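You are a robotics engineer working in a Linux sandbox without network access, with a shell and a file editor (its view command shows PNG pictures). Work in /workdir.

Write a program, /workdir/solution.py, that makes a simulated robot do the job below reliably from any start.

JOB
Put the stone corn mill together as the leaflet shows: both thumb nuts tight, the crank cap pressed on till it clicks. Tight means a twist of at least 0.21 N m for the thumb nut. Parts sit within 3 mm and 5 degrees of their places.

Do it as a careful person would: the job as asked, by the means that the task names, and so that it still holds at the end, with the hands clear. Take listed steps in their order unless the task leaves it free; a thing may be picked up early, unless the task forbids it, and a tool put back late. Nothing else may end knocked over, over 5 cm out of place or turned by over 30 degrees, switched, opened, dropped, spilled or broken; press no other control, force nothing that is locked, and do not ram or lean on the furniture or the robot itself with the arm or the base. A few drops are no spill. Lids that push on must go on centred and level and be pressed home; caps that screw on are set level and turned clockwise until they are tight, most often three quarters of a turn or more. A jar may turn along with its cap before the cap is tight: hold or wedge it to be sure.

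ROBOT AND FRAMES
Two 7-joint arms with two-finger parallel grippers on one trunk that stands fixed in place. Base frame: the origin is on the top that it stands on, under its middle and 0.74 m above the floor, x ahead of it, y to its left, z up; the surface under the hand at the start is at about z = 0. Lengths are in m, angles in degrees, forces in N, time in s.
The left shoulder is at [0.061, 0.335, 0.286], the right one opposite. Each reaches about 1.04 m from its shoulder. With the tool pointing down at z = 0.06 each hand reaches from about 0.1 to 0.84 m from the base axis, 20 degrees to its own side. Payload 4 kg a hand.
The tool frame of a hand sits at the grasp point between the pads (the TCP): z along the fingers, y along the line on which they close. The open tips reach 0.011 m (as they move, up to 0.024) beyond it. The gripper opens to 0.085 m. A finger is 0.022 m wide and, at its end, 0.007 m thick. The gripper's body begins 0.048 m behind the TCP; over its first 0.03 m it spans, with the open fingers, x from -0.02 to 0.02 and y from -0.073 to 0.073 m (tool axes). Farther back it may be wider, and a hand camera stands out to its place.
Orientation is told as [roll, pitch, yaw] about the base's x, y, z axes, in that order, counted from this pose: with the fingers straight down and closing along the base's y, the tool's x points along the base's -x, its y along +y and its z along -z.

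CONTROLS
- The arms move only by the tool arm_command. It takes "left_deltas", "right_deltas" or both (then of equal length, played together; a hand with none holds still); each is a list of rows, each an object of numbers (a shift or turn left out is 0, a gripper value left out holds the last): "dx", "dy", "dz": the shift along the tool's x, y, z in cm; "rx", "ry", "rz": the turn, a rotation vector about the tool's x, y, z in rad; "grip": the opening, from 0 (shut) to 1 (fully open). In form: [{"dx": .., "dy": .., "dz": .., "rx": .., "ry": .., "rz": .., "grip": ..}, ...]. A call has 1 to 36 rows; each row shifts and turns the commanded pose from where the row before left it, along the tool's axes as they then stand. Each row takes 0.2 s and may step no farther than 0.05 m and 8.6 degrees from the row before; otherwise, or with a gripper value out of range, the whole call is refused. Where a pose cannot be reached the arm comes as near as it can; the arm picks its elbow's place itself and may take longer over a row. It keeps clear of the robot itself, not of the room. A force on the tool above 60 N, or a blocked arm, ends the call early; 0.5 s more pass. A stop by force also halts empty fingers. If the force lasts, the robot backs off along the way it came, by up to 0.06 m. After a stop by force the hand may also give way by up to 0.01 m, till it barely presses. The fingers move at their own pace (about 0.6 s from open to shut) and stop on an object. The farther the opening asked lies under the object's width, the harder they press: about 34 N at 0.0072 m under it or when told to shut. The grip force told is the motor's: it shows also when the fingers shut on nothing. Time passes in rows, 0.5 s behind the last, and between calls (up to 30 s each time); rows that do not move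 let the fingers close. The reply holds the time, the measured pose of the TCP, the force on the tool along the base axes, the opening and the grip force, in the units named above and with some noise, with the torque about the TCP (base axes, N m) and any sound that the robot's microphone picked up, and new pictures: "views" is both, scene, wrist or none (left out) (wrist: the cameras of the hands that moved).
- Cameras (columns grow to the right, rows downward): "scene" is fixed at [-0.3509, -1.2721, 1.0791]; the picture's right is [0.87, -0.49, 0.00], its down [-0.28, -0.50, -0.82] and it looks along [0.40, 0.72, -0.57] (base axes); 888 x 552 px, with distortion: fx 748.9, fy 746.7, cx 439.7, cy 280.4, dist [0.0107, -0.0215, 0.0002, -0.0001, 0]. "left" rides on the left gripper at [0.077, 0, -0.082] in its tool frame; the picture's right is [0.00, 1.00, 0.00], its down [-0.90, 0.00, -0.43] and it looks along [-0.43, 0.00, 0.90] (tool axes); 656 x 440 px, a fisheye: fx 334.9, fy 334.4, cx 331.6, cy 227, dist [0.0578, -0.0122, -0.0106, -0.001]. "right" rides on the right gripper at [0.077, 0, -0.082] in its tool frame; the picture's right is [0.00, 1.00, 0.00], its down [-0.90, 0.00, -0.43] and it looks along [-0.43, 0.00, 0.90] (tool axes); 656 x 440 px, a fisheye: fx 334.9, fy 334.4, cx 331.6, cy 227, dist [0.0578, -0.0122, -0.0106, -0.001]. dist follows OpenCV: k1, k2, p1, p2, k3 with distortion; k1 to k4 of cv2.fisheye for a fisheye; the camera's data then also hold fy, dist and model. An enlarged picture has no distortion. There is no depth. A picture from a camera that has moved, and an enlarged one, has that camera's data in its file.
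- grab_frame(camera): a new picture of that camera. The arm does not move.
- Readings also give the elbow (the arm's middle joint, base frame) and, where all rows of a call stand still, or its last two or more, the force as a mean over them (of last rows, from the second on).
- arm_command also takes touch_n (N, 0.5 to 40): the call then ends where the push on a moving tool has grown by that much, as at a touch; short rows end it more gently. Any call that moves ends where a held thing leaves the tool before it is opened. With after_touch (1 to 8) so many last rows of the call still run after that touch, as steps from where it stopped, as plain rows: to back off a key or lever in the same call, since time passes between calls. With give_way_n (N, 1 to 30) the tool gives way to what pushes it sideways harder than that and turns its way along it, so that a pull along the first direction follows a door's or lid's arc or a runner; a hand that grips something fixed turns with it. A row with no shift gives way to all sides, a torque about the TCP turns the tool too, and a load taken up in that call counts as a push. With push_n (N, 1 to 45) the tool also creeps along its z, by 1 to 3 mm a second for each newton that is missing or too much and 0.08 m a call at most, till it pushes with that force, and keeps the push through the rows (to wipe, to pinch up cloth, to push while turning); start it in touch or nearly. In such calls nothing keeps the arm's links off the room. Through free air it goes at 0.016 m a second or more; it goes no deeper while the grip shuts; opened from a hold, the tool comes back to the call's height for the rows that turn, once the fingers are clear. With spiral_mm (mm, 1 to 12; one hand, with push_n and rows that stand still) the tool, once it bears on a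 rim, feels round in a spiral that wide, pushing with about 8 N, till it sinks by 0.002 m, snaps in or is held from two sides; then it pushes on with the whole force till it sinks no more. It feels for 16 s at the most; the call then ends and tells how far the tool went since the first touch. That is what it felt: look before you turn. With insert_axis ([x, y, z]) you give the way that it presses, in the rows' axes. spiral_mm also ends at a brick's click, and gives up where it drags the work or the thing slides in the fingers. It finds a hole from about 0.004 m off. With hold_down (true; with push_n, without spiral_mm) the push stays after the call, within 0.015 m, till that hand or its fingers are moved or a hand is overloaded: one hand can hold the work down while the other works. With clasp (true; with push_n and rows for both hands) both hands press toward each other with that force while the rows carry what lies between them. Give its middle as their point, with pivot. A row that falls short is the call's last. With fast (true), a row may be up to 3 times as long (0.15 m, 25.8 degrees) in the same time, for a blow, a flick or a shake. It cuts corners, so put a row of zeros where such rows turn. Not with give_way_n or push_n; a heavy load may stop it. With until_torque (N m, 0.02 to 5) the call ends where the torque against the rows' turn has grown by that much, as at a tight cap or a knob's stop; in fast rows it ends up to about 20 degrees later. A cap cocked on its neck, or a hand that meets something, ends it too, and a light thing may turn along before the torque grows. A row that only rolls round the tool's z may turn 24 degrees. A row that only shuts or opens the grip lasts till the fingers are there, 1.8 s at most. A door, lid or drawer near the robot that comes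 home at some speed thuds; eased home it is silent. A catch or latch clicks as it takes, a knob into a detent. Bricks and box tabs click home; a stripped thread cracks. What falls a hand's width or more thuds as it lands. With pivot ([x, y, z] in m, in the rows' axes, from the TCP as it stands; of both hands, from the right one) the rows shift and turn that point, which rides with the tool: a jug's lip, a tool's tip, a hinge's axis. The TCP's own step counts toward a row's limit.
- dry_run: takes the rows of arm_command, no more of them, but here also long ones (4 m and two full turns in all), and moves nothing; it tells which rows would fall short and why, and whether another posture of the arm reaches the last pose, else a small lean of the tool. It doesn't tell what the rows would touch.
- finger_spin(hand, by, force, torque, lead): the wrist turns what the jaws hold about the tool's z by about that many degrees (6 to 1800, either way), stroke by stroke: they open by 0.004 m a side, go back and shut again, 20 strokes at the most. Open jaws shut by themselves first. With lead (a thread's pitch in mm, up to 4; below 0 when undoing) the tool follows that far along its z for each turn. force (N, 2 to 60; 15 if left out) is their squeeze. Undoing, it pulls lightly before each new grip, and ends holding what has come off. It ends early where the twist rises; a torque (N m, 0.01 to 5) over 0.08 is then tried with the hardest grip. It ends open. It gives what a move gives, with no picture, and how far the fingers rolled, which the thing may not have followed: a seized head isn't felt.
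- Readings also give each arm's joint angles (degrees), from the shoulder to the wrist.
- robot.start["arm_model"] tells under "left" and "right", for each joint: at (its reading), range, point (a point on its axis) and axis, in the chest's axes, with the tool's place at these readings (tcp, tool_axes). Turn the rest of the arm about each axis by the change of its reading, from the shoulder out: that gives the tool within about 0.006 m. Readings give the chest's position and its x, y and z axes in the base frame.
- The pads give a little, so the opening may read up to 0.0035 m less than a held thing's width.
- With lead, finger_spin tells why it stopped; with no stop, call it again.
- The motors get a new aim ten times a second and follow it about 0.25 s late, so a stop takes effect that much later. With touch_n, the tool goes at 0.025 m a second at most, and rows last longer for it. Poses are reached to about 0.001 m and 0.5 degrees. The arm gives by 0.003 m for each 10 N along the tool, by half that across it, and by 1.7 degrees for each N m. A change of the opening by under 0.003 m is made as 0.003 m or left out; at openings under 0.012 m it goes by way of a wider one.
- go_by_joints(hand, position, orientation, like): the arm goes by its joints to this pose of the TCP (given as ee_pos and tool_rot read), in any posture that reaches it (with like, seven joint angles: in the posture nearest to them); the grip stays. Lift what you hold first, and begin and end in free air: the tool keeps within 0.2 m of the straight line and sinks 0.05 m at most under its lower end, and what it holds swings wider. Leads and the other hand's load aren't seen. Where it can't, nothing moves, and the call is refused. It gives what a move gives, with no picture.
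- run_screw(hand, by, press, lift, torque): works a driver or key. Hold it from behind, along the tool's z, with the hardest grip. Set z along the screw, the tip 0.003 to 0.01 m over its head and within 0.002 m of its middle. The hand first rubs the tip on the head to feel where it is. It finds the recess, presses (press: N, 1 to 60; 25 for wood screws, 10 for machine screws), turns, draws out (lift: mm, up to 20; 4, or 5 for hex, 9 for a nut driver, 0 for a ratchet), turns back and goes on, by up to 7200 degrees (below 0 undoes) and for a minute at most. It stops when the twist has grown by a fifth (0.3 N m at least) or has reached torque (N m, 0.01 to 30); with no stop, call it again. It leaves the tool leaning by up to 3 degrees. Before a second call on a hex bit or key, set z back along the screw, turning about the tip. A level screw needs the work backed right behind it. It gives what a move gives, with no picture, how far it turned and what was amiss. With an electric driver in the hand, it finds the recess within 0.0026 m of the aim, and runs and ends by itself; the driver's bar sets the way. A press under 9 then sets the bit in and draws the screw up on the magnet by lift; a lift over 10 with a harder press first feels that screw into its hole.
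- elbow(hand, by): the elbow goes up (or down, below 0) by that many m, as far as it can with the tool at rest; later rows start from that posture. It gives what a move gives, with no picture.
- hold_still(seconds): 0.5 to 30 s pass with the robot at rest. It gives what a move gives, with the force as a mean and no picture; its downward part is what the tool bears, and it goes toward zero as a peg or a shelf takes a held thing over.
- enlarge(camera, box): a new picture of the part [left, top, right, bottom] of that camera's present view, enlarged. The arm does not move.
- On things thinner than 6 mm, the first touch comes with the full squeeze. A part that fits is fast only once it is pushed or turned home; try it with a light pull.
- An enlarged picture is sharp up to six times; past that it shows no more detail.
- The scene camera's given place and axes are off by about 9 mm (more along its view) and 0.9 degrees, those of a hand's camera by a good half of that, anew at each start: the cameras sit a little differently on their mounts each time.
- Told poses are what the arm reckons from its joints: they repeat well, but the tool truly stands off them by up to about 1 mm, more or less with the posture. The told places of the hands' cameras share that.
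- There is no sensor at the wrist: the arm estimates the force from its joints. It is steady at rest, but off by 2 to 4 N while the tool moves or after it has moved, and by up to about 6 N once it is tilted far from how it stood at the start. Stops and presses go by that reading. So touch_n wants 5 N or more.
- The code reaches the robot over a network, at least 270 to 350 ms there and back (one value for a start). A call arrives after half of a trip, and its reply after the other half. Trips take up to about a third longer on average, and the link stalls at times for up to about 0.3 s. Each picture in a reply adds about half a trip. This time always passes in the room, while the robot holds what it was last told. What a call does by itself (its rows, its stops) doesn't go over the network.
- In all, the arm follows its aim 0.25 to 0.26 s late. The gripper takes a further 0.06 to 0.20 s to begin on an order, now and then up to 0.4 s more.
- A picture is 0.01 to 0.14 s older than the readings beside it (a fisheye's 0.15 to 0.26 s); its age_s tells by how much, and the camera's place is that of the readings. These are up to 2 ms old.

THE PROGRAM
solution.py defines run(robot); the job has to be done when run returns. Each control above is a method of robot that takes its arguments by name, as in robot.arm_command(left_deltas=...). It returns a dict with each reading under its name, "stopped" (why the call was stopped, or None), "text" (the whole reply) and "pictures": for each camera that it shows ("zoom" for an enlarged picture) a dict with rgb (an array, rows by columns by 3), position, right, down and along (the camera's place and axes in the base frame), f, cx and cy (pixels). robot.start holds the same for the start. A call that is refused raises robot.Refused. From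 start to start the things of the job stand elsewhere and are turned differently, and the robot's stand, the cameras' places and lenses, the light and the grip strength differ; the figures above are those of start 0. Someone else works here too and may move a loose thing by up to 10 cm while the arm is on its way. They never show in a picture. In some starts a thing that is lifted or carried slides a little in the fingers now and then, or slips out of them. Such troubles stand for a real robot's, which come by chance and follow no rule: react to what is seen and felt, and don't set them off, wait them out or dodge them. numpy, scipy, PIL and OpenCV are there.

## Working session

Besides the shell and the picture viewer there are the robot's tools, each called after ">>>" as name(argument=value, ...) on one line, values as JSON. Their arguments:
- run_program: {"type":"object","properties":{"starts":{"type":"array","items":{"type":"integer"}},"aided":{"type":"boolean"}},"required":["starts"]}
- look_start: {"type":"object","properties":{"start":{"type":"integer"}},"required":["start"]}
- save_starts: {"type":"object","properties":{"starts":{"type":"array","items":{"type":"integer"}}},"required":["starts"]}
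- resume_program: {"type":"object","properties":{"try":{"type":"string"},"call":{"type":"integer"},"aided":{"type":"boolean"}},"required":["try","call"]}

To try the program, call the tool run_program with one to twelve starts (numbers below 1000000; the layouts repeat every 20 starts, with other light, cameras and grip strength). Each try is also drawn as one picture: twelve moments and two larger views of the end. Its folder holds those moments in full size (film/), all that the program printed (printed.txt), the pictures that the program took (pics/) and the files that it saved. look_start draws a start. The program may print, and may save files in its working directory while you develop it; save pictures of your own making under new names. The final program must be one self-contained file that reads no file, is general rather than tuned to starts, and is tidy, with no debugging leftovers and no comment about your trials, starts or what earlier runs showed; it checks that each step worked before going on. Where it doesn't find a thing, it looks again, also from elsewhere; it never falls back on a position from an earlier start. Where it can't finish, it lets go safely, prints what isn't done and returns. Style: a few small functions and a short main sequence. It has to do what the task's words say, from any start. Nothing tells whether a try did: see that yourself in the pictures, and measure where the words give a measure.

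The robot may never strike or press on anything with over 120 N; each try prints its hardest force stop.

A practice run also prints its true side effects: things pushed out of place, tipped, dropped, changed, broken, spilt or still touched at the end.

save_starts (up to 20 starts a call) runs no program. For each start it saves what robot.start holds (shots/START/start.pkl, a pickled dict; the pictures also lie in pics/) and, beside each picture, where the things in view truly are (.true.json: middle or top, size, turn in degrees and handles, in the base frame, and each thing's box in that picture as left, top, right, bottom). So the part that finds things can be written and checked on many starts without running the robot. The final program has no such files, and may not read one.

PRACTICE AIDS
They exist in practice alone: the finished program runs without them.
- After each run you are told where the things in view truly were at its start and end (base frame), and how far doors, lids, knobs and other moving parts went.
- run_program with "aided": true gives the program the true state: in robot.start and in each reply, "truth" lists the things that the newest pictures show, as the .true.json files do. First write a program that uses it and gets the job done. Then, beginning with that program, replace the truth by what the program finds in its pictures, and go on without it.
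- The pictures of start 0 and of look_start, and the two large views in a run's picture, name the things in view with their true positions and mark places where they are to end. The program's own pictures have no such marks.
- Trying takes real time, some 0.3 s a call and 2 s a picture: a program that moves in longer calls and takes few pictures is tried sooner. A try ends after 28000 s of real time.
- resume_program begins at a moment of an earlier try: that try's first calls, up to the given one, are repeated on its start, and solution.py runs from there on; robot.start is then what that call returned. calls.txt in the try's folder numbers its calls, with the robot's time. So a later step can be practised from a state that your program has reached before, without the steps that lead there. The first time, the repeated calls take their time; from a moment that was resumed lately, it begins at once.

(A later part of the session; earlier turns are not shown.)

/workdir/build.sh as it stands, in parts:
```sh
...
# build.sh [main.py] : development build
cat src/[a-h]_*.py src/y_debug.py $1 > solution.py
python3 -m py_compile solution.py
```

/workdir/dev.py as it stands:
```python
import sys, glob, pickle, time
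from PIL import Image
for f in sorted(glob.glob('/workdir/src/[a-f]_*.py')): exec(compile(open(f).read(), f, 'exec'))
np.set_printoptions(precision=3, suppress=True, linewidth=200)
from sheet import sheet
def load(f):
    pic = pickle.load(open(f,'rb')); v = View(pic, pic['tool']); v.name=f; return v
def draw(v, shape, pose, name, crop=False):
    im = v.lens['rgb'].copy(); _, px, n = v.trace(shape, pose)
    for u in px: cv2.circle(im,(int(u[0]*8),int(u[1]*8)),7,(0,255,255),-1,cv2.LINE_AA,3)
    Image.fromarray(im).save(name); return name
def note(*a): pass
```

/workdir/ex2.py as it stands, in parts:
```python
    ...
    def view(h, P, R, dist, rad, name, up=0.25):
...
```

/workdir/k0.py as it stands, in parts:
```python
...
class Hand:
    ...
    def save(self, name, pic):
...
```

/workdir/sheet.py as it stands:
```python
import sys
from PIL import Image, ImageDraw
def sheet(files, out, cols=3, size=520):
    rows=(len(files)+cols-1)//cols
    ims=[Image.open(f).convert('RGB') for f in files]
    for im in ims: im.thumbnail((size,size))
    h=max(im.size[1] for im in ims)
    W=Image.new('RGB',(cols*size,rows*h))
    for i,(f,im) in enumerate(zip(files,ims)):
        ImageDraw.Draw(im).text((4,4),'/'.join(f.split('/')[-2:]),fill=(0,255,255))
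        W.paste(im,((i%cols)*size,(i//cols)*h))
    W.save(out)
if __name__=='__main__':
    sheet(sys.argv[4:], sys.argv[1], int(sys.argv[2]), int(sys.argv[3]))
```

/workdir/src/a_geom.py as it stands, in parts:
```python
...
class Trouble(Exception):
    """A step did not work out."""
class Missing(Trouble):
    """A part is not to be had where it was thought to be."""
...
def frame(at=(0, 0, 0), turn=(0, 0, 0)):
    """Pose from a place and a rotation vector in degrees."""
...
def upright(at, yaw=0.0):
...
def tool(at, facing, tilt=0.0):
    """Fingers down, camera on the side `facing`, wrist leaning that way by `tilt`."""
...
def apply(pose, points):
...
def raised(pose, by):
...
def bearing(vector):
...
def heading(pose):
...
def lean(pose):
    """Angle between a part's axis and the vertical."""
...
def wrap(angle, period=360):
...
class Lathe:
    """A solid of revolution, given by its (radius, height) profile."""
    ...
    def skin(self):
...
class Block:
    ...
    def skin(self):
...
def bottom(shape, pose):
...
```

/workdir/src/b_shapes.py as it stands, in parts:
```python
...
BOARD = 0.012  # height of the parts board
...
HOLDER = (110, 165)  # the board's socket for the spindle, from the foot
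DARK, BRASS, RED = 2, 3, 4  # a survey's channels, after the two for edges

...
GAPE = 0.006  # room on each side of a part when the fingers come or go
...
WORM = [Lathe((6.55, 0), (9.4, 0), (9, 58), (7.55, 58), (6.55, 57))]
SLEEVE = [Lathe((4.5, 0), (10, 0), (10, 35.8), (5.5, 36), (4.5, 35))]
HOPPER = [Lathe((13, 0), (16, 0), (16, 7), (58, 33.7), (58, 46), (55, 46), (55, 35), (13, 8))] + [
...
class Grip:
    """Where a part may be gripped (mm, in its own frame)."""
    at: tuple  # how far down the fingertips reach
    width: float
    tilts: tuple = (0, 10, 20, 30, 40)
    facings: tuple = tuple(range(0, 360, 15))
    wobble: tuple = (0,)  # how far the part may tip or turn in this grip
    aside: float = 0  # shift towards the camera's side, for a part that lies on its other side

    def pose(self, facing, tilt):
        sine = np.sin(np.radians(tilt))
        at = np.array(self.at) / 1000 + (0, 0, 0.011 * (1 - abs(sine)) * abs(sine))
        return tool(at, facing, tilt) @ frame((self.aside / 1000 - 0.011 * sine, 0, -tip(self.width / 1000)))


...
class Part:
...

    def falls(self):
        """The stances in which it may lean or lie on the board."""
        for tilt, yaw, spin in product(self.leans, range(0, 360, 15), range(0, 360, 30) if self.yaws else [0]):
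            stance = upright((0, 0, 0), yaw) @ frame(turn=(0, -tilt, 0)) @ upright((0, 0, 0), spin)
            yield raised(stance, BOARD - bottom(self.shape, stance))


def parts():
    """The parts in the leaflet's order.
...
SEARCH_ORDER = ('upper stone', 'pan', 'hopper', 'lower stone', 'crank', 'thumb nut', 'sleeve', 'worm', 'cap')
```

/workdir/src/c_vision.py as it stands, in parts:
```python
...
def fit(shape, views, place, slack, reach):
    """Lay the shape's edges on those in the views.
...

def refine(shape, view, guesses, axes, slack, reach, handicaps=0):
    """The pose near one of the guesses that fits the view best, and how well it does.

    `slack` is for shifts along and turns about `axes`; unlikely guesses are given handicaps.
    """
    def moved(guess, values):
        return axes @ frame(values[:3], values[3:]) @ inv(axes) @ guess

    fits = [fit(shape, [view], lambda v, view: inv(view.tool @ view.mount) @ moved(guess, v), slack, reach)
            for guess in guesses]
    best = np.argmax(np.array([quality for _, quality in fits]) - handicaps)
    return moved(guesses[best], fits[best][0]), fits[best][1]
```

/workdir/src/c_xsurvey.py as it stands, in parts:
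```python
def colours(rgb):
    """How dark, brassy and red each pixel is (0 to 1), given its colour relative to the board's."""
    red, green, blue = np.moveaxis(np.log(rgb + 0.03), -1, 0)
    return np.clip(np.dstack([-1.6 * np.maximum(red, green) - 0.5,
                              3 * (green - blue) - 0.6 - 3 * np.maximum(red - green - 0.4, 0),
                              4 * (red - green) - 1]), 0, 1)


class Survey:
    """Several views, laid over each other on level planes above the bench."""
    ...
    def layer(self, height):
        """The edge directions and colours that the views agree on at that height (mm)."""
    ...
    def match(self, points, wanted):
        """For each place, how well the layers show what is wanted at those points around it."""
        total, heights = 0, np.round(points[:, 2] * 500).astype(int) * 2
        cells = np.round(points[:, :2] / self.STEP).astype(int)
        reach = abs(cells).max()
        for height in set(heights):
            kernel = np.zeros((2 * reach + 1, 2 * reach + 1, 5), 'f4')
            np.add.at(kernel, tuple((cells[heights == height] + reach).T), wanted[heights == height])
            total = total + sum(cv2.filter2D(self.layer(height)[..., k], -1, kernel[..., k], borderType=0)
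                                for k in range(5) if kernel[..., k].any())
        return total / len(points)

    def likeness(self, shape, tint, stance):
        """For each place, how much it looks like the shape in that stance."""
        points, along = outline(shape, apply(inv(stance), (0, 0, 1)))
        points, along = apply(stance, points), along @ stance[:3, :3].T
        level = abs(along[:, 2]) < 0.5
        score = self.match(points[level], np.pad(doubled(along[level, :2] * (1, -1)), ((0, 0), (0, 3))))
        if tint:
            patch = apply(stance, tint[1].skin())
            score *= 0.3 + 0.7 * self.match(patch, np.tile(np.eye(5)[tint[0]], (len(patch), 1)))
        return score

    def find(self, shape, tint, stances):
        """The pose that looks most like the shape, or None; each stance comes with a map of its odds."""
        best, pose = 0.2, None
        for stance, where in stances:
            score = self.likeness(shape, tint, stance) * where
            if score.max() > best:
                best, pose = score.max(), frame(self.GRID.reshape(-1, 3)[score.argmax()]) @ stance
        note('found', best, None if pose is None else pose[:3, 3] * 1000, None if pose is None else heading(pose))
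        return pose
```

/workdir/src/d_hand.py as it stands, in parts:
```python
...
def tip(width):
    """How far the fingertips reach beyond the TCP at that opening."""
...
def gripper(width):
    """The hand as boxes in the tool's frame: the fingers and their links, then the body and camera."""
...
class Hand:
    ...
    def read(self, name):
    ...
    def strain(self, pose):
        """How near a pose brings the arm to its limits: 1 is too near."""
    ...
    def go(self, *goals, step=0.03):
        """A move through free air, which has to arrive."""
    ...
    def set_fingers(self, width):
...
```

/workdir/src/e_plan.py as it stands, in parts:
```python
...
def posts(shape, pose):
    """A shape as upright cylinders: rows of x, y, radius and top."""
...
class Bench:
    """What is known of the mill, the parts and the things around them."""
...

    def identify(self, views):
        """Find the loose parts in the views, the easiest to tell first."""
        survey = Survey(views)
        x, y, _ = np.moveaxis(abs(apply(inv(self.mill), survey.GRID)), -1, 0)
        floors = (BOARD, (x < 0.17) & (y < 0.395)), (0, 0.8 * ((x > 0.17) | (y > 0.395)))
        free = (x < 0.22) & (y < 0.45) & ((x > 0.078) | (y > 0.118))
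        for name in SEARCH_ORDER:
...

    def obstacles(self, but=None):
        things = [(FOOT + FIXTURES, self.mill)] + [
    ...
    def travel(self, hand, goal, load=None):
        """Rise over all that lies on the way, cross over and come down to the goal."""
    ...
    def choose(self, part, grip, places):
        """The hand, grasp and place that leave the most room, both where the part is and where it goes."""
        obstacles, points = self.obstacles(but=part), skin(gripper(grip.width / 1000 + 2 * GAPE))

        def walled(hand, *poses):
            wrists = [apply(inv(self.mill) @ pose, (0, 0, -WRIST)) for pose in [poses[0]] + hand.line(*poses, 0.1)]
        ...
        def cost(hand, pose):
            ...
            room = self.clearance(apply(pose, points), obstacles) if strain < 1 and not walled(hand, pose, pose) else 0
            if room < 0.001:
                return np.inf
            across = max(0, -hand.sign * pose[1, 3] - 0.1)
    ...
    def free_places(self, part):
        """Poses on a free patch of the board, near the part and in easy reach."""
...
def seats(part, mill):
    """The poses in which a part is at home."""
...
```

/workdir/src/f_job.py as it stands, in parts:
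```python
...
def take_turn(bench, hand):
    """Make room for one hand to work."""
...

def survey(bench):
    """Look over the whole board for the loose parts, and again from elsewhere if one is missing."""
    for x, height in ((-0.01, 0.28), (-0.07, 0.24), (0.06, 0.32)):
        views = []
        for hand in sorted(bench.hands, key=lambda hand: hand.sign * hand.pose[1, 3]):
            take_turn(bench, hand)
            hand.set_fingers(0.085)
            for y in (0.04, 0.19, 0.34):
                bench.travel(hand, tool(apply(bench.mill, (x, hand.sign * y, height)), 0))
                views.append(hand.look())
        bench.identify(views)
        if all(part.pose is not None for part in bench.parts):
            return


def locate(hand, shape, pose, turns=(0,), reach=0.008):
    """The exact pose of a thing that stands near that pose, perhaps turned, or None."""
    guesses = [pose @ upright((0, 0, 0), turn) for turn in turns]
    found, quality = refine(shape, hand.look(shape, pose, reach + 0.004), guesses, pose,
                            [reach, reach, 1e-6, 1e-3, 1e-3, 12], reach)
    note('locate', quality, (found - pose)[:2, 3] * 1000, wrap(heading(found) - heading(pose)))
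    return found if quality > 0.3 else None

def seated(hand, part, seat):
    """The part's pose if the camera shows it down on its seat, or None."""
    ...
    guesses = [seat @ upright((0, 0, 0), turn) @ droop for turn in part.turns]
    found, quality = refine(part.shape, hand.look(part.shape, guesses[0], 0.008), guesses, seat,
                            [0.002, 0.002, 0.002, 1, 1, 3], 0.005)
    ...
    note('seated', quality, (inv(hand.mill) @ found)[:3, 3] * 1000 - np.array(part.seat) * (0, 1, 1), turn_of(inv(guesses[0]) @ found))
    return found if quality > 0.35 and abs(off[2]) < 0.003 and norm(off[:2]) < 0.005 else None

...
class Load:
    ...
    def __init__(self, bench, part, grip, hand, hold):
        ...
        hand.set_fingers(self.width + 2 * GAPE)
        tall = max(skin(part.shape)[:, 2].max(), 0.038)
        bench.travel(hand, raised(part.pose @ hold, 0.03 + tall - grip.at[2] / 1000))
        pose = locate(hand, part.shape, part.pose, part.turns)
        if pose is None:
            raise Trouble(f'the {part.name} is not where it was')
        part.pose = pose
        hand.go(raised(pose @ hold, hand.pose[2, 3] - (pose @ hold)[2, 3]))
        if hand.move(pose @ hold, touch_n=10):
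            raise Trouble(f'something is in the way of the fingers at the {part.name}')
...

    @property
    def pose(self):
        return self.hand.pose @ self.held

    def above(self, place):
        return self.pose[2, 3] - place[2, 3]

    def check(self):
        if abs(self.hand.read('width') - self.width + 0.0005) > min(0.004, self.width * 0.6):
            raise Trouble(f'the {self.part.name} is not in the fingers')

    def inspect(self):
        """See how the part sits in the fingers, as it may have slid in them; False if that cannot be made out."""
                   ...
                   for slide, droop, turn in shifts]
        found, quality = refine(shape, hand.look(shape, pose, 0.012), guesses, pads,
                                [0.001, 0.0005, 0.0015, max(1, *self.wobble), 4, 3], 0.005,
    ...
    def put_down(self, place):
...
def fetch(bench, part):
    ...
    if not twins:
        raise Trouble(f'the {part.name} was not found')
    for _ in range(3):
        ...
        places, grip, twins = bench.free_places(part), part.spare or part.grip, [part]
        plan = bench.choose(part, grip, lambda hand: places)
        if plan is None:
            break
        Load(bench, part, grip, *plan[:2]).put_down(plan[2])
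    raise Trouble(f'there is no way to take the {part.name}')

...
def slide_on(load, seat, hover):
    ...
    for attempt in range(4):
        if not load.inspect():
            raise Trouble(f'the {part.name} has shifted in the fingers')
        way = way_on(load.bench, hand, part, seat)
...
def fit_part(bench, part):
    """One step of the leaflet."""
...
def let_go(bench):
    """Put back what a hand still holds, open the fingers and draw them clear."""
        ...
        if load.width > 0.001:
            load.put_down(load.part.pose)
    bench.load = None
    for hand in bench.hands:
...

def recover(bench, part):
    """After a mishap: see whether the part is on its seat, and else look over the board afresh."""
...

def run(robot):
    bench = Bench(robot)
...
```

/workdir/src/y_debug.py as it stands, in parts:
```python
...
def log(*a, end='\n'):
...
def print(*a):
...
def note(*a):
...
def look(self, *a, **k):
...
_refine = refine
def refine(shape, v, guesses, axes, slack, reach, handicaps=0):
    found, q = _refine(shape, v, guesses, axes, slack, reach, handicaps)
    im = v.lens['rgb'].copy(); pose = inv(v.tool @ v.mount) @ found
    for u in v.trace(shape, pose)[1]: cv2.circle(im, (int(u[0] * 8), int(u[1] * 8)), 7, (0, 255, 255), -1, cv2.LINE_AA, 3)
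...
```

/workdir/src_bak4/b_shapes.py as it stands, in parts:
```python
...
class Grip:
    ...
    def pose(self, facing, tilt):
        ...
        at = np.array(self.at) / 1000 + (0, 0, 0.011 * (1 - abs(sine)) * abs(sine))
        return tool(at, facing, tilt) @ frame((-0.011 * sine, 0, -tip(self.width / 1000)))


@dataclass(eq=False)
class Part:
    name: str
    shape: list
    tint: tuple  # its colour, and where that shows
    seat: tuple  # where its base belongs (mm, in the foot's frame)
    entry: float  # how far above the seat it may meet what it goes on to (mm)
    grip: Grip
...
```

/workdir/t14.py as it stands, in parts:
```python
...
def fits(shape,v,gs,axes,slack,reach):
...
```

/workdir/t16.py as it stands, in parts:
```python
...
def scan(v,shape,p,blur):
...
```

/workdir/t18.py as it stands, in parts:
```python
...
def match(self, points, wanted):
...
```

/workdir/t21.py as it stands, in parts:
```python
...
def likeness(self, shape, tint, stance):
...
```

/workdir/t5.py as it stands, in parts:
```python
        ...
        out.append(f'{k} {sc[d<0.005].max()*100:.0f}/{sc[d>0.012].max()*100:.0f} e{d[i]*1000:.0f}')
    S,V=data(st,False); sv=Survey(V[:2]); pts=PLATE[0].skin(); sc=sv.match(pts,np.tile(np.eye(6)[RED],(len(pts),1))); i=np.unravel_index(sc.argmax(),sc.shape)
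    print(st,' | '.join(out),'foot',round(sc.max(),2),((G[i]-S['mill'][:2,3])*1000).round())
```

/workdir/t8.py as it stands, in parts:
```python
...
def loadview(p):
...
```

```bash
cd /workdir && cat > t22.py <<'E'
from t8 import *
import dev
cases=pickle.load(open('cases.pkl','rb'))
_col=dev.colours
def colours(rgb):
    g=np.log(rgb[...,1]+0.03)
    rough=cv2.GaussianBlur(abs(g-cv2.GaussianBlur(g,(0,0),1.2)),(0,0),1.5)
    c=_col(rgb); c[...,1]=np.clip(rough*K-0.15,0,1); return c
dev.colours=colours
K=20
ims=[]
for i in (4,7):
    c=cases[i]; views=[loadview(p)[0] for p in c['views']]
    L=Survey(views).layer(24)[20:270,90:600][::-1,::-1]
    ims.append(np.dstack([L[...,3]]*3))
Image.fromarray((np.vstack(ims)*255).clip(0,255).astype('u1')).resize((1020,1000)).save('v/a.png')
E
python3 t22.py
```

```text
(no output)
```

View /workdir/v/a.png

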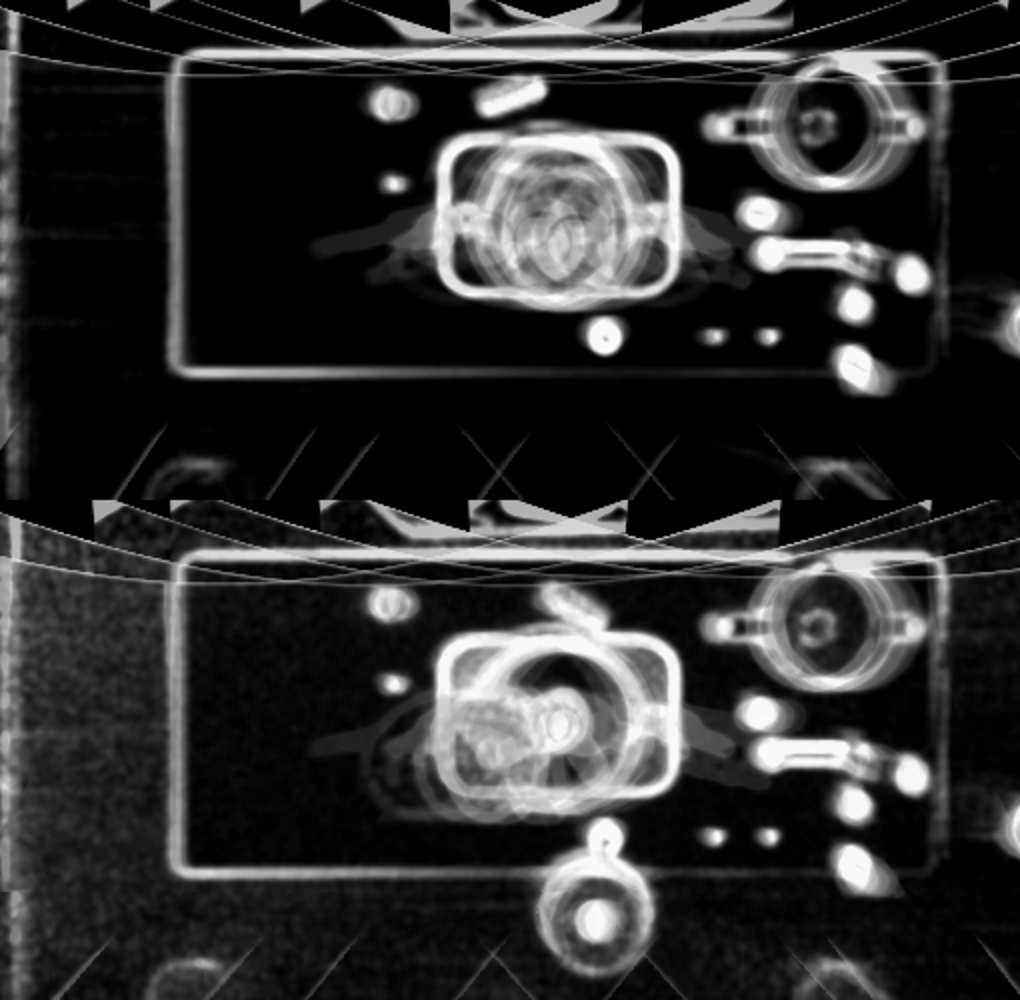

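```bash
cd /workdir && cat > t23.py <<'E'
from t8 import *
import dev,re
cv2.setNumThreads(1)
cases=pickle.load(open('cases.pkl','rb'))
_col=dev.colours
def colours(rgb):
    g=np.log(rgb[...,1]+0.03)
    rough=cv2.GaussianBlur(abs(g-cv2.GaussianBlur(g,(0,0),1.2)),(0,0),1.0)
    c=_col(rgb); c[...,2]=np.clip(rough*25-0.2,0,1); return c
dev.colours=colours
COL=Lathe((6, 8), (6, 22), (6, 36), (6, 50))
def mask(sv,s,name):
    x, y, _ = np.moveaxis(abs(apply(inv(s['mill']), sv.GRID)), -1, 0)
    free=(x<0.22)&(y<0.45)&((x > 0.078) | (y > 0.118))
    for j,(p,(pose,home)) in enumerate(zip(parts(),s['poses'])):
        if pose is not None and p.name!=name and p.name!='spindle' and (name=='worm' or p.name!='cap'):
            for *at, radius, _ in posts(p.shape,pose): free &= norm(sv.GRID[..., :2] - at, axis=2) > radius + 0.007
    return free
def job(i):
    c=cases[i]; s=pickle.load(open(c['state'],'rb')); views=[loadview(p)[0] for p in c['views']]
    part=parts()[4]; sv=Survey(views); free=cv2.erode(mask(sv,s,'worm').astype('u1'),np.ones((7,7)))
    out=f'case {i}\n'
    for mode in ('edge*tint','tint','tint-ring','edge*(tint-ring)'):
        R=[]
        for st in part.falls():
            st=frame(-apply(st,(0,0,.029))*(1,1,0))@st
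            m=lambda pts: sv.match(apply(st,pts),np.tile(np.eye(5)[4],(len(pts),1)))
            inner=m(COL.skin()); ring=m(np.array([(0,y,z) for y,z in [(-22,10),(-22,29),(-22,48),(22,10),(22,29),(22,48)]+[(y,z) for y in (-6,0,6) for z in (-12,70)]])/1000)
            e=sv.likeness(part.shape,(),st)
            sc={'edge*tint':e*(0.3+0.7*inner),'tint':inner,'tint-ring':inner-ring,'edge*(tint-ring)':e*(inner-ring).clip(0)}[mode]*free
            R.append((sc.max(), frame(sv.GRID.reshape(-1,3)[sc.argmax()])@st))
        R.sort(key=lambda r:-r[0])
        out+=mode+': '+' | '.join(f"{sc:.2f} {((apply(p,(0,0,.029))-c['truth']['centre'])*1000)[:2].round()} {wrap(bearing(p[:3,2])-90-c['truth']['yaw'],180):.0f}" for sc,p in R[:12:2])+'\n'
    return out
if __name__=='__main__':
    for o in Pool(2).imap(job,[4,7]): print(o,end='',flush=True)
E
OMP_NUM_THREADS=1 OPENBLAS_NUM_THREADS=1 timeout 560 python3 t23.py
```

```text
case 4
edge*tint: 0.49 [-14.  17.] 70 | 0.47 [-16.   9.] 85 | 0.42 [-12.   1.] -80 | 0.37 [ 48. -29.] 55 | 0.30 [-14.   9.] -65 | 0.27 [-2. -1.] -5
tint: 0.92 [-4.  3.] -5 | 0.92 [ 2. -9.] 10 | 0.86 [2. 1.] -20 | 0.86 [0. 3.] 25 | 0.82 [  34. -345.] -35 | 0.81 [  32. -349.] -50
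tint-ring: 0.86 [2. 1.] -5 | 0.82 [0. 1.] 10 | 0.79 [2. 1.] -20 | 0.70 [2. 5.] 25 | 0.67 [  34. -345.] -35 | 0.61 [  32. -349.] -50
edge*(tint-ring): 0.27 [-14.  19.] 70 | 0.24 [-2. -1.] -5 | 0.20 [  64. -101.] -80 | 0.19 [-14.  19.] 55 | 0.19 [ -6. 123.] -20 | 0.18 [2. 1.] 10
case 7
edge*tint: 0.59 [-6. 14.] -58 | 0.54 [-12.  -2.] -73 | 0.50 [-266.  -10.] -43 | 0.47 [-292.  -12.] -28 | 0.47 [-292.  -32.] -88 | 0.45 [-298.   -6.] 2
tint: 0.96 [-260.  -22.] 32 | 0.96 [-256.  -18.] 47 | 0.95 [-262.  -32.] 17 | 0.95 [-258.  -38.] 2 | 0.95 [-18. -16.] -13 | 0.94 [-256.  -16.] 62
tint-ring: 0.58 [  46. -282.] 17 | 0.57 [  50. -292.] 62 | 0.55 [  48. -280.] 32 | 0.54 [-258.  -40.] 2 | 0.54 [-258.  -14.] 47 | 0.53 [-20.  -6.] -88
edge*(tint-ring): 0.31 [-6. 14.] -58 | 0.28 [-12.  -0.] -73 | 0.24 [-18.  -8.] -88 | 0.20 [-8. 24.] -43 | 0.18 [ 2. -0.] 2 | 0.16 [ 74. -38.] -28
```

```bash
cd /workdir && cat > t24.py <<'E'
from t23 import *
class Helix(Lathe):
    def edges(self, eye):
        a=np.linspace(0,8*np.pi,160)
        yield np.stack([0.0112*np.cos(a),0.0112*np.sin(a)*HAND,0.005+0.048*a/(8*np.pi)],1), np.stack([-np.sin(a),np.cos(a)*HAND,0*a+0.17],1)
def job(a):
    global HAND
    i,mode=a
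    c=cases[i]; s=pickle.load(open(c['state'],'rb')); views=[loadview(p)[0] for p in c['views']]
    part=parts()[4]; sv=Survey(views); free=mask(sv,s,'worm')
    HAND=-1 if mode=='left' else 1
    shape=WORM+([Lathe(*[p for z in (5,17,29,41,53) for p in ((9,z-.1),(11.3,z),(9,z+.1))][1::3])] if mode=='ribs' else [Helix((0,0),(1,0),(1,1))])
    out=f'case {i} {mode}\n'
    for tint in ((),(4,COL)):
        R=[]
        for st in part.falls():
            st=frame(-apply(st,(0,0,.029))*(1,1,0)+(0,0,0.002))@st
            sc=sv.likeness(shape,tint,st)*free
            R.append((sc.max(), frame(sv.GRID.reshape(-1,3)[sc.argmax()])@st))
        R.sort(key=lambda r:-r[0])
        for sc,p in R[:5]:
            mid=apply(p,(0,0,.029))
            near=sorted(views,key=lambda v:norm((v.tool[:3,3]-mid)[:2]))[:3]
            axes=frame(mid)
            moved=lambda v: axes@frame(v[:3],v[3:])@inv(axes)@p
            v,q=fit(shape,near,lambda v,view:inv(view.tool@view.mount)@moved(v),[0.006]*3+[10]*3,0.006); f=moved(v)
            out+=f"  {sc:.2f} {((mid-c['truth']['centre'])*1000)[:2].round()} {wrap(bearing(p[:3,2])-90-c['truth']['yaw'],180):.0f} q {q:.2f} {((apply(f,(0,0,.029))-c['truth']['centre'])*1000).round()} {wrap(bearing(f[:3,2])-90-c['truth']['yaw'],180):.0f}\n"
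        out+='\n'
    return out
if __name__=='__main__':
    for o in Pool(2).imap(job,[(i,m) for i in (4,7) for m in ('ribs','right')]): print(o,end='',flush=True)
E
OMP_NUM_THREADS=1 OPENBLAS_NUM_THREADS=1 timeout 560 python3 t24.py
```

```text
case 4 ribs
  0.42 [ 54. -17.] -20 q 0.90 [ 53. -17.   0.] -21
  0.41 [ 54. -23.] -20 q 0.92 [ 53. -23.   0.] -21
  0.31 [4. 7.] -5 q 0.64 [ 2. 10.  5.] -6
  0.31 [6. 1.] -5 q 0.62 [ 5.  2. -8.] -6
  0.28 [-174. -383.] -35 q 0.58 [-176. -382.    7.] -34

  0.27 [4. 7.] -5 q 0.64 [ 2. 10.  5.] -6
  0.27 [6. 1.] -5 q 0.62 [ 5.  2. -8.] -6
  0.24 [4. 7.] 10 q 0.64 [2. 8. 7.] 7
  0.24 [2. 9.] 10 q 0.66 [2. 8. 9.] 7
  0.23 [52. 77.] -20 q 0.00 [52. 77.  0.] -20

case 4 right
  0.51 [-10.   1.] 70 q 0.62 [-10.   6.  -1.] 70
  0.51 [-10.   1.] 70 q 0.63 [-10.   6.  -1.] 69
  0.50 [-10.  -3.] 85 q 0.58 [-9. -4. -3.] 80
  0.50 [-10.  -3.] 85 q 0.59 [-9. -4. -3.] 80
  0.47 [ 50. -23.] 55 q 0.65 [ 49. -22.   1.] 55

  0.36 [-14.  13.] 70 q 0.60 [-13.  12.   3.] 63
  0.35 [-14.  13.] 70 q 0.62 [-15.  12.  -0.] 72
  0.34 [-10.  -3.] 85 q 0.58 [-9. -4. -3.] 80
  0.34 [-10.  -3.] 85 q 0.59 [-9. -4. -3.] 80
  0.29 [14. -1.] 55 q 0.54 [11. -0.  1.] 48

case 7 ribs
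  0.39 [66. 32.] 32 q 0.00 [66. 32.  0.] 32
  0.39 [66. 12.] 32 q 0.82 [66. 12.  1.] 32
  0.28 [ 6. -4.] 2 q 0.62 [ 8. -1.  3.] 2
  0.28 [ 6. -2.] 2 q 0.62 [ 8. -1.  3.] 2
  0.26 [ 68. -28.] 47 q 0.00 [ 70. -25.   2.] 43

  0.24 [66. 60.] 32 q 0.00 [66. 60.  0.] 32
  0.24 [ 6. -2.] 2 q 0.62 [ 8. -1.  2.] 2
  0.24 [ 6. -2.] 2 q 0.62 [ 8. -1.  3.] 2
  0.24 [66. 48.] 32 q 0.00 [66. 48.  0.] 32
  0.22 [-262.    8.] 62 q 0.59 [-253.    4.    3.] 59

case 7 right
  0.43 [-14. -10.] -88 q 0.53 [-14.  -9.   2.] -87
  0.43 [-14. -10.] -88 q 0.54 [-14.  -9.   2.] -86
  0.42 [50. 12.] -58 q 0.70 [52. 11. -0.] -60
  0.42 [50. 12.] -58 q 0.68 [52. 11. -1.] -61
  0.42 [62. 16.] -73 q 0.62 [54. 16. -2.] -70

  0.38 [-24.  -6.] -88 q 0.58 [-20. -10.  -1.] -88
  0.38 [-24.  -6.] -88 q 0.60 [-20.  -9.  -1.] -88
  0.37 [-8. -0.] -73 q 0.65 [-11.  -2.   2.] -71
  0.37 [-8. -0.] -73 q 0.65 [-11.  -2.   1.] -71
  0.33 [-126. -194.] -58 q 0.56 [-124. -191.    4.] -59
```

```bash
cd /workdir && python3 - <<'E'
def sub(p,a,b):
    s=open(p).read(); assert s.count(a)==1,(p,a,s.count(a)); open(p,'w').write(s.replace(a,b))
B,C,S,E,F='src/b_shapes.py','src/c_vision.py','src/c_xsurvey.py','src/e_plan.py','src/f_job.py'
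sub(B,'''    aside: float = 0  # shift towards the camera's side, for a part that lies on its other side
''','')
sub(B,'''frame((self.aside / 1000 - 0.011 * sine, 0, -tip(self.width / 1000)))
''','''frame((-0.011 * sine, 0, -tip(self.width / 1000)))


class SideGrip(Grip):
    """A slanted grip for standing up a part that lies on its side; a corner of the fingertips reaches past its axis."""

    def pose(self, facing, tilt):
        corner = apply(upright(np.array(self.at) / 1000, facing), (-0.007 * np.sign(tilt), 0, 0))
        return tool(corner, facing, tilt) @ frame((0.011 * np.sign(tilt), 0, -tip(self.width / 1000)))
''')
sub(B,"DARK, BRASS, RED = 2, 3, 4","DARK, BRASS, RED, ROUGH = 2, 3, 4, 5")
sub(B,'''SLEEVE = [''','''THREAD = Lathe(*[(11.3, z) for z in range(5, 54, 12)])  # tells the worm when it lies on its side
SLEEVE = [''')
sub(B,'''    def falls(self):
        """The stances in which it may lean or lie on the board."""
        for tilt, yaw, spin in product(self.leans, range(0, 360, 15), range(0, 360, 30) if self.yaws else [0]):
            stance = upright((0, 0, 0), yaw) @ frame(turn=(0, -tilt, 0)) @ upright((0, 0, 0), spin)
            yield raised(stance, BOARD - bottom(self.shape, stance))
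''','''    @property
    def lying(self):
        return lean(self.pose) > 80

    def falls(self, shape):
        """The stances in which it may end up after a fall: on the foot's plate, or leaning or lying on the board."""
        spins = range(0, 360, 30) if self.yaws else [0]
        yield from (upright((0, 0, BOARD + 0.018), spin) for spin in spins)
        for tilt, yaw, spin in product(self.leans, range(0, 360, 15), spins):
            stance = upright((0, 0, 0), yaw) @ frame(turn=(0, -tilt, 0)) @ upright((0, 0, 0), spin)
            yield raised(stance, BOARD - bottom(shape, stance))
''')
# vision
sub(C,'''def refine(shape, view, guesses, axes, slack, reach, handicaps=0):
    """The pose near one of the guesses that fits the view best, and how well it does.''','''def refine(shape, views, guesses, axes, slack, reach, handicaps=0):
    """The pose near one of the guesses that fits the views best, and how well it does.''')
sub(C,"fits = [fit(shape, [view], lambda","fits = [fit(shape, views, lambda")
sub(C,'''    return moved(guesses[best], fits[best][0]), fits[best][1]
''','''    return moved(guesses[best], fits[best][0]), fits[best][1]


def settle(shape, views, pose, turns, reach):
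    """Like refine, for a thing at rest: it may be shifted and turned, and tipped only if it leans already."""
    slack = [reach, reach, *((0.005, 8, 8) if 1 < lean(pose) < 80 else (1e-6, 1e-3, 1e-3)), 12]
    return refine(shape, views, [pose @ upright((0, 0, 0), turn) for turn in turns], frame(pose[:3, 3]), slack, reach)
''')
sub(S,'''    """How dark, brassy and red each pixel is (0 to 1), given its colour relative to the board's."""
    red, green, blue = np.moveaxis(np.log(rgb + 0.03), -1, 0)
''','''    """How dark, brassy, red and rough each pixel is (0 to 1), given its colour relative to the board's."""
    red, green, blue = np.moveaxis(np.log(rgb + 0.03), -1, 0)
    grain = cv2.GaussianBlur(abs(green - cv2.GaussianBlur(green, (0, 0), 1.2)), (0, 0), 1)
''')
sub(S,"4 * (red - green) - 1]), 0, 1)","4 * (red - green) - 1, 25 * grain - 0.2]), 0, 1)")
sub(S,"2 * reach + 1, 5), 'f4')","2 * reach + 1, 6), 'f4')")
sub(S,"for k in range(5) if","for k in range(6) if")
sub(S,"((0, 0), (0, 3))","((0, 0), (0, 4))")
sub(S,"np.eye(5)","np.eye(6)")
sub(S,'''    def find(self, shape, tint, stances):
        """The pose that looks most like the shape, or None; each stance comes with a map of its odds."""
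        best, pose = 0.2, None
        for stance, where in stances:
            score = self.likeness(shape, tint, stance) * where
            if score.max() > best:
                best, pose = score.max(), frame(self.GRID.reshape(-1, 3)[score.argmax()]) @ stance
        note('found', best, None if pose is None else pose[:3, 3] * 1000, None if pose is None else heading(pose))
        return pose''','''    def rank(self, shape, tint, stances):
        """The best score and pose of each stance, the likeliest first; a stance comes with a map of its odds."""
        finds = []
        for stance, odds in stances:
            score = self.likeness(shape, tint, stance) * odds
            finds.append((score.max(), frame(self.GRID.reshape(-1, 3)[score.argmax()]) @ stance))
        return sorted(finds, key=lambda find: -find[0])

    def find(self, shape, tint, stances):
        """The pose that looks most like the shape, or None."""
        score, pose = self.rank(shape, tint, stances)[0]
        note('found', score, pose[:3, 3] * 1000, heading(pose))
        return pose if score > 0.2 else None''')
# planning
s=open(E).read()
a=s.index("    def identify(self, views):"); b=s.index("    def obstacles(self, but=None):")
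s=s[:a]+'''    def vacant(self, others, plate=False):
        """The places of a survey that are clear of those parts and, unless it is allowed, of the foot's plate."""
        x, y, _ = np.moveaxis(abs(apply(inv(self.mill), Survey.GRID)), -1, 0)
        free = (x < 0.22) & (y < 0.45) & ((x > 0.078) | (y > 0.118) | plate)
        for part in [part for part in others if part.pose is not None and not part.home]:
            for *at, radius, _ in posts(part.shape, part.pose):
                free &= norm(Survey.GRID[..., :2] - at, axis=2) > radius + 0.007
        return free

    def identify(self, views):
        """Find the loose parts that stand upright, the easiest to tell first."""
        survey, free = Survey(views), self.vacant([])
        x, y, _ = np.moveaxis(abs(apply(inv(self.mill), survey.GRID)), -1, 0)
        floors = (BOARD, (x < 0.17) & (y < 0.395)), (0, 0.8 * ((x > 0.17) | (y > 0.395)))
        for name in SEARCH_ORDER:
            for part in [part for part in self.parts if part.name == name and not part.home]:
                part.pose = survey.find(part.shape, part.tint, (
                    (upright((0, 0, z), yaw), free * odds) for z, odds in floors
                    for yaw in (range(0, 360, 5) if part.yaws else [0])))
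                free &= self.vacant([part])

    def fallen(self, part, near, views):
        """The likeliest poses of a part that has fallen near that place and does not stand on the board."""
        shape, tint = (WORM + [THREAD], (ROUGH, Lathe(*THREAD.profile * (500, 1000)))) if part.name == 'worm' else (
            part.shape, part.tint)
        others = [other for other in self.parts if other.name != part.name]
        odds = 1 / (1 + (norm(Survey.GRID[..., :2] - near[:2], axis=2) / 0.15) ** 2)
        on_board, anywhere = odds * self.vacant(others), odds * self.vacant([], plate=True)
        finds = []
        for score, pose in Survey(views).rank(shape, tint, (
                (stance, on_board if lean(stance) > 80 else anywhere) for stance in part.falls(shape)))[:12]:
            closest = sorted(views, key=lambda view: norm((view.tool - pose)[:2, 3]))[:4]
            pose, quality = settle(shape, closest, pose, (0,), 0.006)
            finds.append((score * quality ** 2, pose))
            note('fallen', score, quality, pose[:3, 3] * 1000, lean(pose), bearing(pose[:3, 2]))
        return [pose for _, pose in sorted(finds, key=lambda find: -find[0])[:3]]

'''+s[b:]
open(E,'w').write(s)
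sub(E,'''            if room < 0.001:
                return np.inf''','''            if room < 0.001 or apply(pose, points)[:, 2].min() < floor + 0.001:
                return np.inf''')
sub(E,'''skin(gripper(grip.width / 1000 + 2 * GAPE))
''','''skin(gripper(grip.width / 1000 + 2 * GAPE))
        floor = min(bottom(part.shape, part.pose), BOARD)
''')
# job
sub(F,'''def survey(bench):
    """Look over the whole board for the loose parts, and again from elsewhere if one is missing."""
    for x, height in ((-0.01, 0.28), (-0.07, 0.24), (0.06, 0.32)):
        views = []
        for hand in sorted(bench.hands, key=lambda hand: hand.sign * hand.pose[1, 3]):
            take_turn(bench, hand)
            hand.set_fingers(0.085)
            for y in (0.04, 0.19, 0.34):
                bench.travel(hand, tool(apply(bench.mill, (x, hand.sign * y, height)), 0))
                views.append(hand.look())
        bench.identify(views)
        if all(part.pose is not None for part in bench.parts):
            return
''','''def scan(bench, x, height):
    """Views all along the board."""
    views = []
    for hand in sorted(bench.hands, key=lambda hand: hand.sign * hand.pose[1, 3]):
        take_turn(bench, hand)
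        hand.set_fingers(0.085)
        for y in (0.04, 0.19, 0.34):
            bench.travel(hand, tool(apply(bench.mill, (x, hand.sign * y, height)), 0))
            views.append(hand.look())
    return views


def survey(bench):
    """Look for the loose parts, and again from elsewhere if one is missing."""
    for x, height in ((-0.01, 0.28), (-0.07, 0.24), (0.06, 0.32)):
        bench.identify(scan(bench, x, height))
        if all(part.pose is not None for part in bench.parts):
            return
''')
sub(F,'''    guesses = [pose @ upright((0, 0, 0), turn) for turn in turns]
    found, quality = refine(shape, hand.look(shape, pose, reach + 0.004), guesses, pose,
                            [reach, reach, 1e-6, 1e-3, 1e-3, 12], reach)
''','''    found, quality = settle(shape, [hand.look(shape, pose, reach + 0.004)], pose, turns, reach)
''')
sub(F,"def seated(hand, part, seat):","def seated(hand, part, seat, least=0.35):")
sub(F,"refine(part.shape, hand.look(part.shape, guesses[0], 0.008), guesses","refine(part.shape, [hand.look(part.shape, guesses[0], 0.008)], guesses")
sub(F,"if quality > 0.35 and abs","if quality > least and abs")
sub(F,"refine(shape, hand.look(shape, pose, 0.012), guesses","refine(shape, [hand.look(shape, pose, 0.012)], guesses")
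sub(F,'''        tall = max(skin(part.shape)[:, 2].max(), 0.038)
        bench.travel(hand, raised(part.pose @ hold, 0.03 + tall - grip.at[2] / 1000))
        pose = locate(hand, part.shape, part.pose, part.turns)
        if pose is None:
            raise Trouble(f'the {part.name} is not where it was')
        part.pose = pose
        hand.go(raised(pose @ hold, hand.pose[2, 3] - (pose @ hold)[2, 3]))
''','''        rise = 0.03 + max(skin(part.shape)[:, 2].max(), 0.038) - grip.at[2] / 1000
        back = frame((0, 0, 0.06) if part.lying else part.pose[:3, 2] * rise)
        bench.travel(hand, back @ part.pose @ hold)
        pose = locate(hand, part.shape, part.pose, part.turns)
        if pose is None:
            raise Missing(f'the {part.name} is not where it was')
        part.pose = pose
        hand.go(back @ pose @ hold)
''')
sub(F,"raise Trouble(f'the {part.name} was not found')","raise Missing(f'the {part.name} was not found')")
sub(F,'''        plan = bench.choose(part, grip, lambda hand: places)
''','''        if part.lying:
            grip = SideGrip((*grip.at[:2], skin(part.shape)[:, 2].max() * 1000 - 8), grip.width, (40, -40, -50, -60, -70))
        plan = bench.choose(part, grip, lambda hand: places)
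''')
sub(F,"raise Trouble(f'there is no way to take the {part.name}')","raise Missing(f'there is no way to take the {part.name}')")
sub(F,'''        if not load.inspect():
            raise''','''        if not load.inspect() and not part.retaken:
            part.retaken = True
            raise''')
sub(F,'''            load.put_down(load.part.pose)
''','''            load.put_down(load.part.pose if lean(load.part.pose) < 1 else bench.free_places(load.part)[0])
        else:
            load.part.pose = load.pose
''')
s=open(F).read()
a=s.index("def recover(bench, part):"); b=s.index("def run(robot):")
s=s[:a]+'''def leads(bench, part):
    """After a mishap, the poses in which to look for a part: upright on the board, or else fallen over."""
    near = (bench.mill if part.pose is None else part.pose)[:3, 3]
    survey(bench)
    yield part.pose
    yield from bench.fallen(part, near, scan(bench, 0.06, 0.32) + scan(bench, -0.03, 0.26))


def recover(bench, part):
    """After a mishap: empty the hands, and see whether the part is on its seat all the same."""
    let_go(bench)
    was_home, part.home = part.home, False
    for hand in bench.hands:
        seat = seats(part, hand.mill)[0]
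        if norm((hand.pose - seat)[:2, 3]) < 0.07 and (was_home or part.name not in ('thumb nut', 'cap')):
            hand.set_fingers(0.085)
            hand.go(raised(hand.pose, 0.25 - hand.pose[2, 3]))
            if seated(hand, part, seat, 0.35 if was_home else 0.55) is not None:
                part.pose, part.home = seat, True


def persist(bench, part):
    """Do a step, and set about it anew after a mishap."""
    for attempt in range(5):
        try:
            if attempt:
                recover(bench, part)
            for part.pose in [] if part.home else leads(bench, part) if attempt else [part.pose]:
                try:
                    return fit_part(bench, part)
                except Missing as trouble:
                    print(trouble)
            if part.home:
                return
        except Trouble as trouble:
            print(trouble)
    raise Trouble(f'gave up on the {part.name}')


'''+s[b:]
open(F,'w').write(s)
sub('src/y_debug.py','''def refine(shape, v, guesses, axes, slack, reach, handicaps=0):
    found, q = _refine(shape, v, guesses, axes, slack, reach, handicaps)
''','''def refine(shape, views, guesses, axes, slack, reach, handicaps=0):
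    found, q = _refine(shape, views, guesses, axes, slack, reach, handicaps)
    if len(views) > 1: return found, q
    v = views[0]
''')
E
./build.sh; grep -n "def persist" -A22 src/f_job.py
```

```text
361:def persist(bench, part):
362-    """Do a step, and set about it anew after a mishap."""
363-    for attempt in range(5):
364-        try:
365-            if attempt:
366-                recover(bench, part)
367-            for part.pose in [] if part.home else leads(bench, part) if attempt else [part.pose]:
368-                try:
369-                    return fit_part(bench, part)
370-                except Missing as trouble:
371-                    print(trouble)
372-            if part.home:
373-                return
374-        except Trouble as trouble:
375-            print(trouble)
376-    raise Trouble(f'gave up on the {part.name}')
377-
378-
379-def run(robot):
380-    bench = Bench(robot)
381-    try:
382-        set_up(bench)
383-        survey(bench)
```

```bash
cd /workdir && python3 - <<'E'
def sub(p,a,b):
    s=open(p).read(); assert s.count(a)==1,(p,a,s.count(a)); open(p,'w').write(s.replace(a,b))
B,C,S,E,F='src/b_shapes.py','src/c_vision.py','src/c_xsurvey.py','src/e_plan.py','src/f_job.py'
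sub(B,'''THREAD = Lathe(*[(11.3, z) for z in range(5, 54, 12)])  # tells the worm when it lies on its side
''','''THREAD, CORE = (Lathe(*[(r, z) for z in range(5, 54, 12)]) for r in (11.3, 6))  # these tell a toppled worm
''')
sub(E,'''        shape, tint = (WORM + [THREAD], (ROUGH, Lathe(*THREAD.profile * (500, 1000)))) if part.name == 'worm' else (
            part.shape, part.tint)
''','''        shape, tint = (WORM + [THREAD], (ROUGH, CORE)) if part.name == 'worm' else (part.shape, part.tint)
''')
s=open(F).read()
a=s.index("def leads(bench, part):"); b=s.index("def recover(bench, part):"); c=s.index("def persist(bench, part):"); d=s.index("def run(robot):")
s=s[:a]+s[b:c]+'''def leads(bench, part):
    """After a mishap, the poses in which to look for a part: upright on the board, or else fallen over."""
    recover(bench, part)
    if not part.home:
        near = (bench.mill if part.pose is None else part.pose)[:3, 3]
        survey(bench)
        yield part.pose
        yield from bench.fallen(part, near, scan(bench, 0.06, 0.32) + scan(bench, -0.03, 0.26))


def follow_up(bench, part, poses):
    """Fit a part from the first of these poses in which it is to be had; True once it is home."""
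    for part.pose in poses:
        try:
            fit_part(bench, part)
            break
        except Missing as trouble:
            print(trouble)
    return part.home


def persist(bench, part):
    """Do a step, and set about it anew after a mishap."""
    for mishaps in range(5):
        try:
            if follow_up(bench, part, leads(bench, part) if mishaps else [part.pose]):
                return
        except Trouble as trouble:
            print(trouble)
    raise Trouble(f'gave up on the {part.name}')


'''+s[d:]
open(F,'w').write(s)
E
cat > t25.py <<'E'
from t8 import *
import dev,re
cv2.setNumThreads(1)
cases=pickle.load(open('cases.pkl','rb'))
PN={'masa pan':0,'lower millstone':2,'upper millstone':3,'feed worm':4,'spacer sleeve':5,'mill hopper':7,'thumb nut':8,'mill crank':10,'crank cap':11}
MIDP={0:(0,0,.015),2:(0,0,.017),3:(0,0,.0175),4:(0,0,.029),5:(0,0,.018),7:(0,0,.023),8:(0,0,.0085),10:(.041,0,.022),11:(0,0,.008)}
class Fake:
    def __init__(s,lens): s.start={'pictures':dict(zip(('left','right'),lens)),**{f'{h}_ee_pos':[.4,.3*g,.3] for h,g in (('left',1),('right',-1))},**{f'{h}_tool_rot':[0,0,0] for h in ('left','right')}}
def bench_of(path):
    s=pickle.load(open(path,'rb')); b=Bench(Fake(s['lens'])); b.mill=s['mill']
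    for p,x in zip(b.parts,s['poses']): p.pose,p.home=x
    for h,x in zip(b.hands,s['hands']): h.mount,h.mill=x
    return b
def plan_for(b,part):
    plan=b.choose(part,part.grip,lambda hand: seats(part,hand.mill)); kind='proper'
    if not plan:
        grip=part.spare or part.grip; kind='spare'
        if part.lying: grip = SideGrip((*grip.at[:2], skin(part.shape)[:, 2].max() * 1000 - 8), grip.width, (40, -40, -50, -60, -70))
        places=b.free_places(part); plan=b.choose(part,grip,lambda hand: places)
    if not plan: return 'no way'
    h,hold,place=plan; L=lambda p: 180-lean(p)
    return f"{kind} {h.side} pick lean {L(part.pose@hold):.0f} strain {h.strain(part.pose@hold):.2f} place lean {L(place@hold):.0f} strain {h.strain(place@hold):.2f} at {place[:2,3]*1000}"
def job(i):
    c=cases[i]; b=bench_of(c['state']); views=[loadview(p)[0] for p in c['views']]; t0=time.time()
    k=PN[c['truth']['name']]; part=b.parts[k]; ce=np.array(c['truth']['centre'])
    if c['truth']['name']=='spacer sleeve' : part.home=False
    P=b.fallen(part,ce+(0.04,0.03,0),views)
    out=f"case {i} {part.name} tilt {c['truth']['tilt']} {time.time()-t0:.0f}s\n"
    for p in P:
        part.pose=p; out+=f"   lean {lean(p):.0f} dir {bearing(p[:3,2]):.0f} err {(apply(p,MIDP[k])-ce)*1000} {plan_for(b,part)}\n"
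    return out
if __name__=='__main__':
    for o in Pool(2).imap(job,[int(a) for a in sys.argv[1:]]): print(o,end='',flush=True)
E
OMP_NUM_THREADS=1 OPENBLAS_NUM_THREADS=1 timeout 570 python3 t25.py 4 7 12 10 11 13 16 17
```

```text
case 4 worm tilt 90 13s
   lean 90 dir -90 err [54.3 -5.1  0.3] no way
   lean 90 dir 90 err [53.  75.4  0.3] no way
   lean 90 dir -73 err [2.2 9.  0.3] spare right pick lean 40 strain 0.68 place lean 50 strain 0.86 at [511.8  39.6]
case 7 worm tilt 90 12s
   lean 90 dir -90 err [66.2 26.9  0.3] no way
   lean 90 dir 90 err [66.1 58.6  0.3] no way
   lean 90 dir -116 err [5.9 0.9 0.3] no way
case 12 sleeve tilt 90 11s
   lean 90 dir 104 err [1.  0.6 1. ] no way
   lean 90 dir -76 err [0.9 0.3 1. ] no way
   lean 90 dir -84 err [2.3 0.8 1. ] no way
case 10 crank tilt 87 88s
   lean 90 dir 165 err [0.9 0.6 0.6] no way
   lean 90 dir 164 err [10.9  5.7  0.6] no way
   lean 90 dir 148 err [21.6  8.4  0.6] no way
case 11 pan tilt 48 93s
   lean 48 dir 73 err [0.8 1.3 0.5] proper left pick lean 48 strain 0.86 place lean 0 strain 0.38 at [322.  -89.6]
   lean 47 dir 62 err [0.8 2.8 3.5] proper left pick lean 47 strain 0.69 place lean 0 strain 0.38 at [322.  -89.6]
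   lean 35 dir 74 err [-0.2 -3.9 -6.7] proper left pick lean 35 strain 0.80 place lean 0 strain 0.38 at [322.  -89.6]
case 13 pan tilt 8 92s
   lean 7 dir 79 err [ 1.6  1.5 -0.1] spare left pick lean 7 strain 0.68 place lean 0 strain 0.66 at [401.9 210.5]
   lean 7 dir 88 err [ 1.4  1.7 -0.1] spare left pick lean 7 strain 0.69 place lean 0 strain 0.66 at [401.9 210.5]
   lean 7 dir 85 err [1.5 1.7 0. ] spare left pick lean 7 strain 0.69 place lean 0 strain 0.66 at [401.9 210.5]
```

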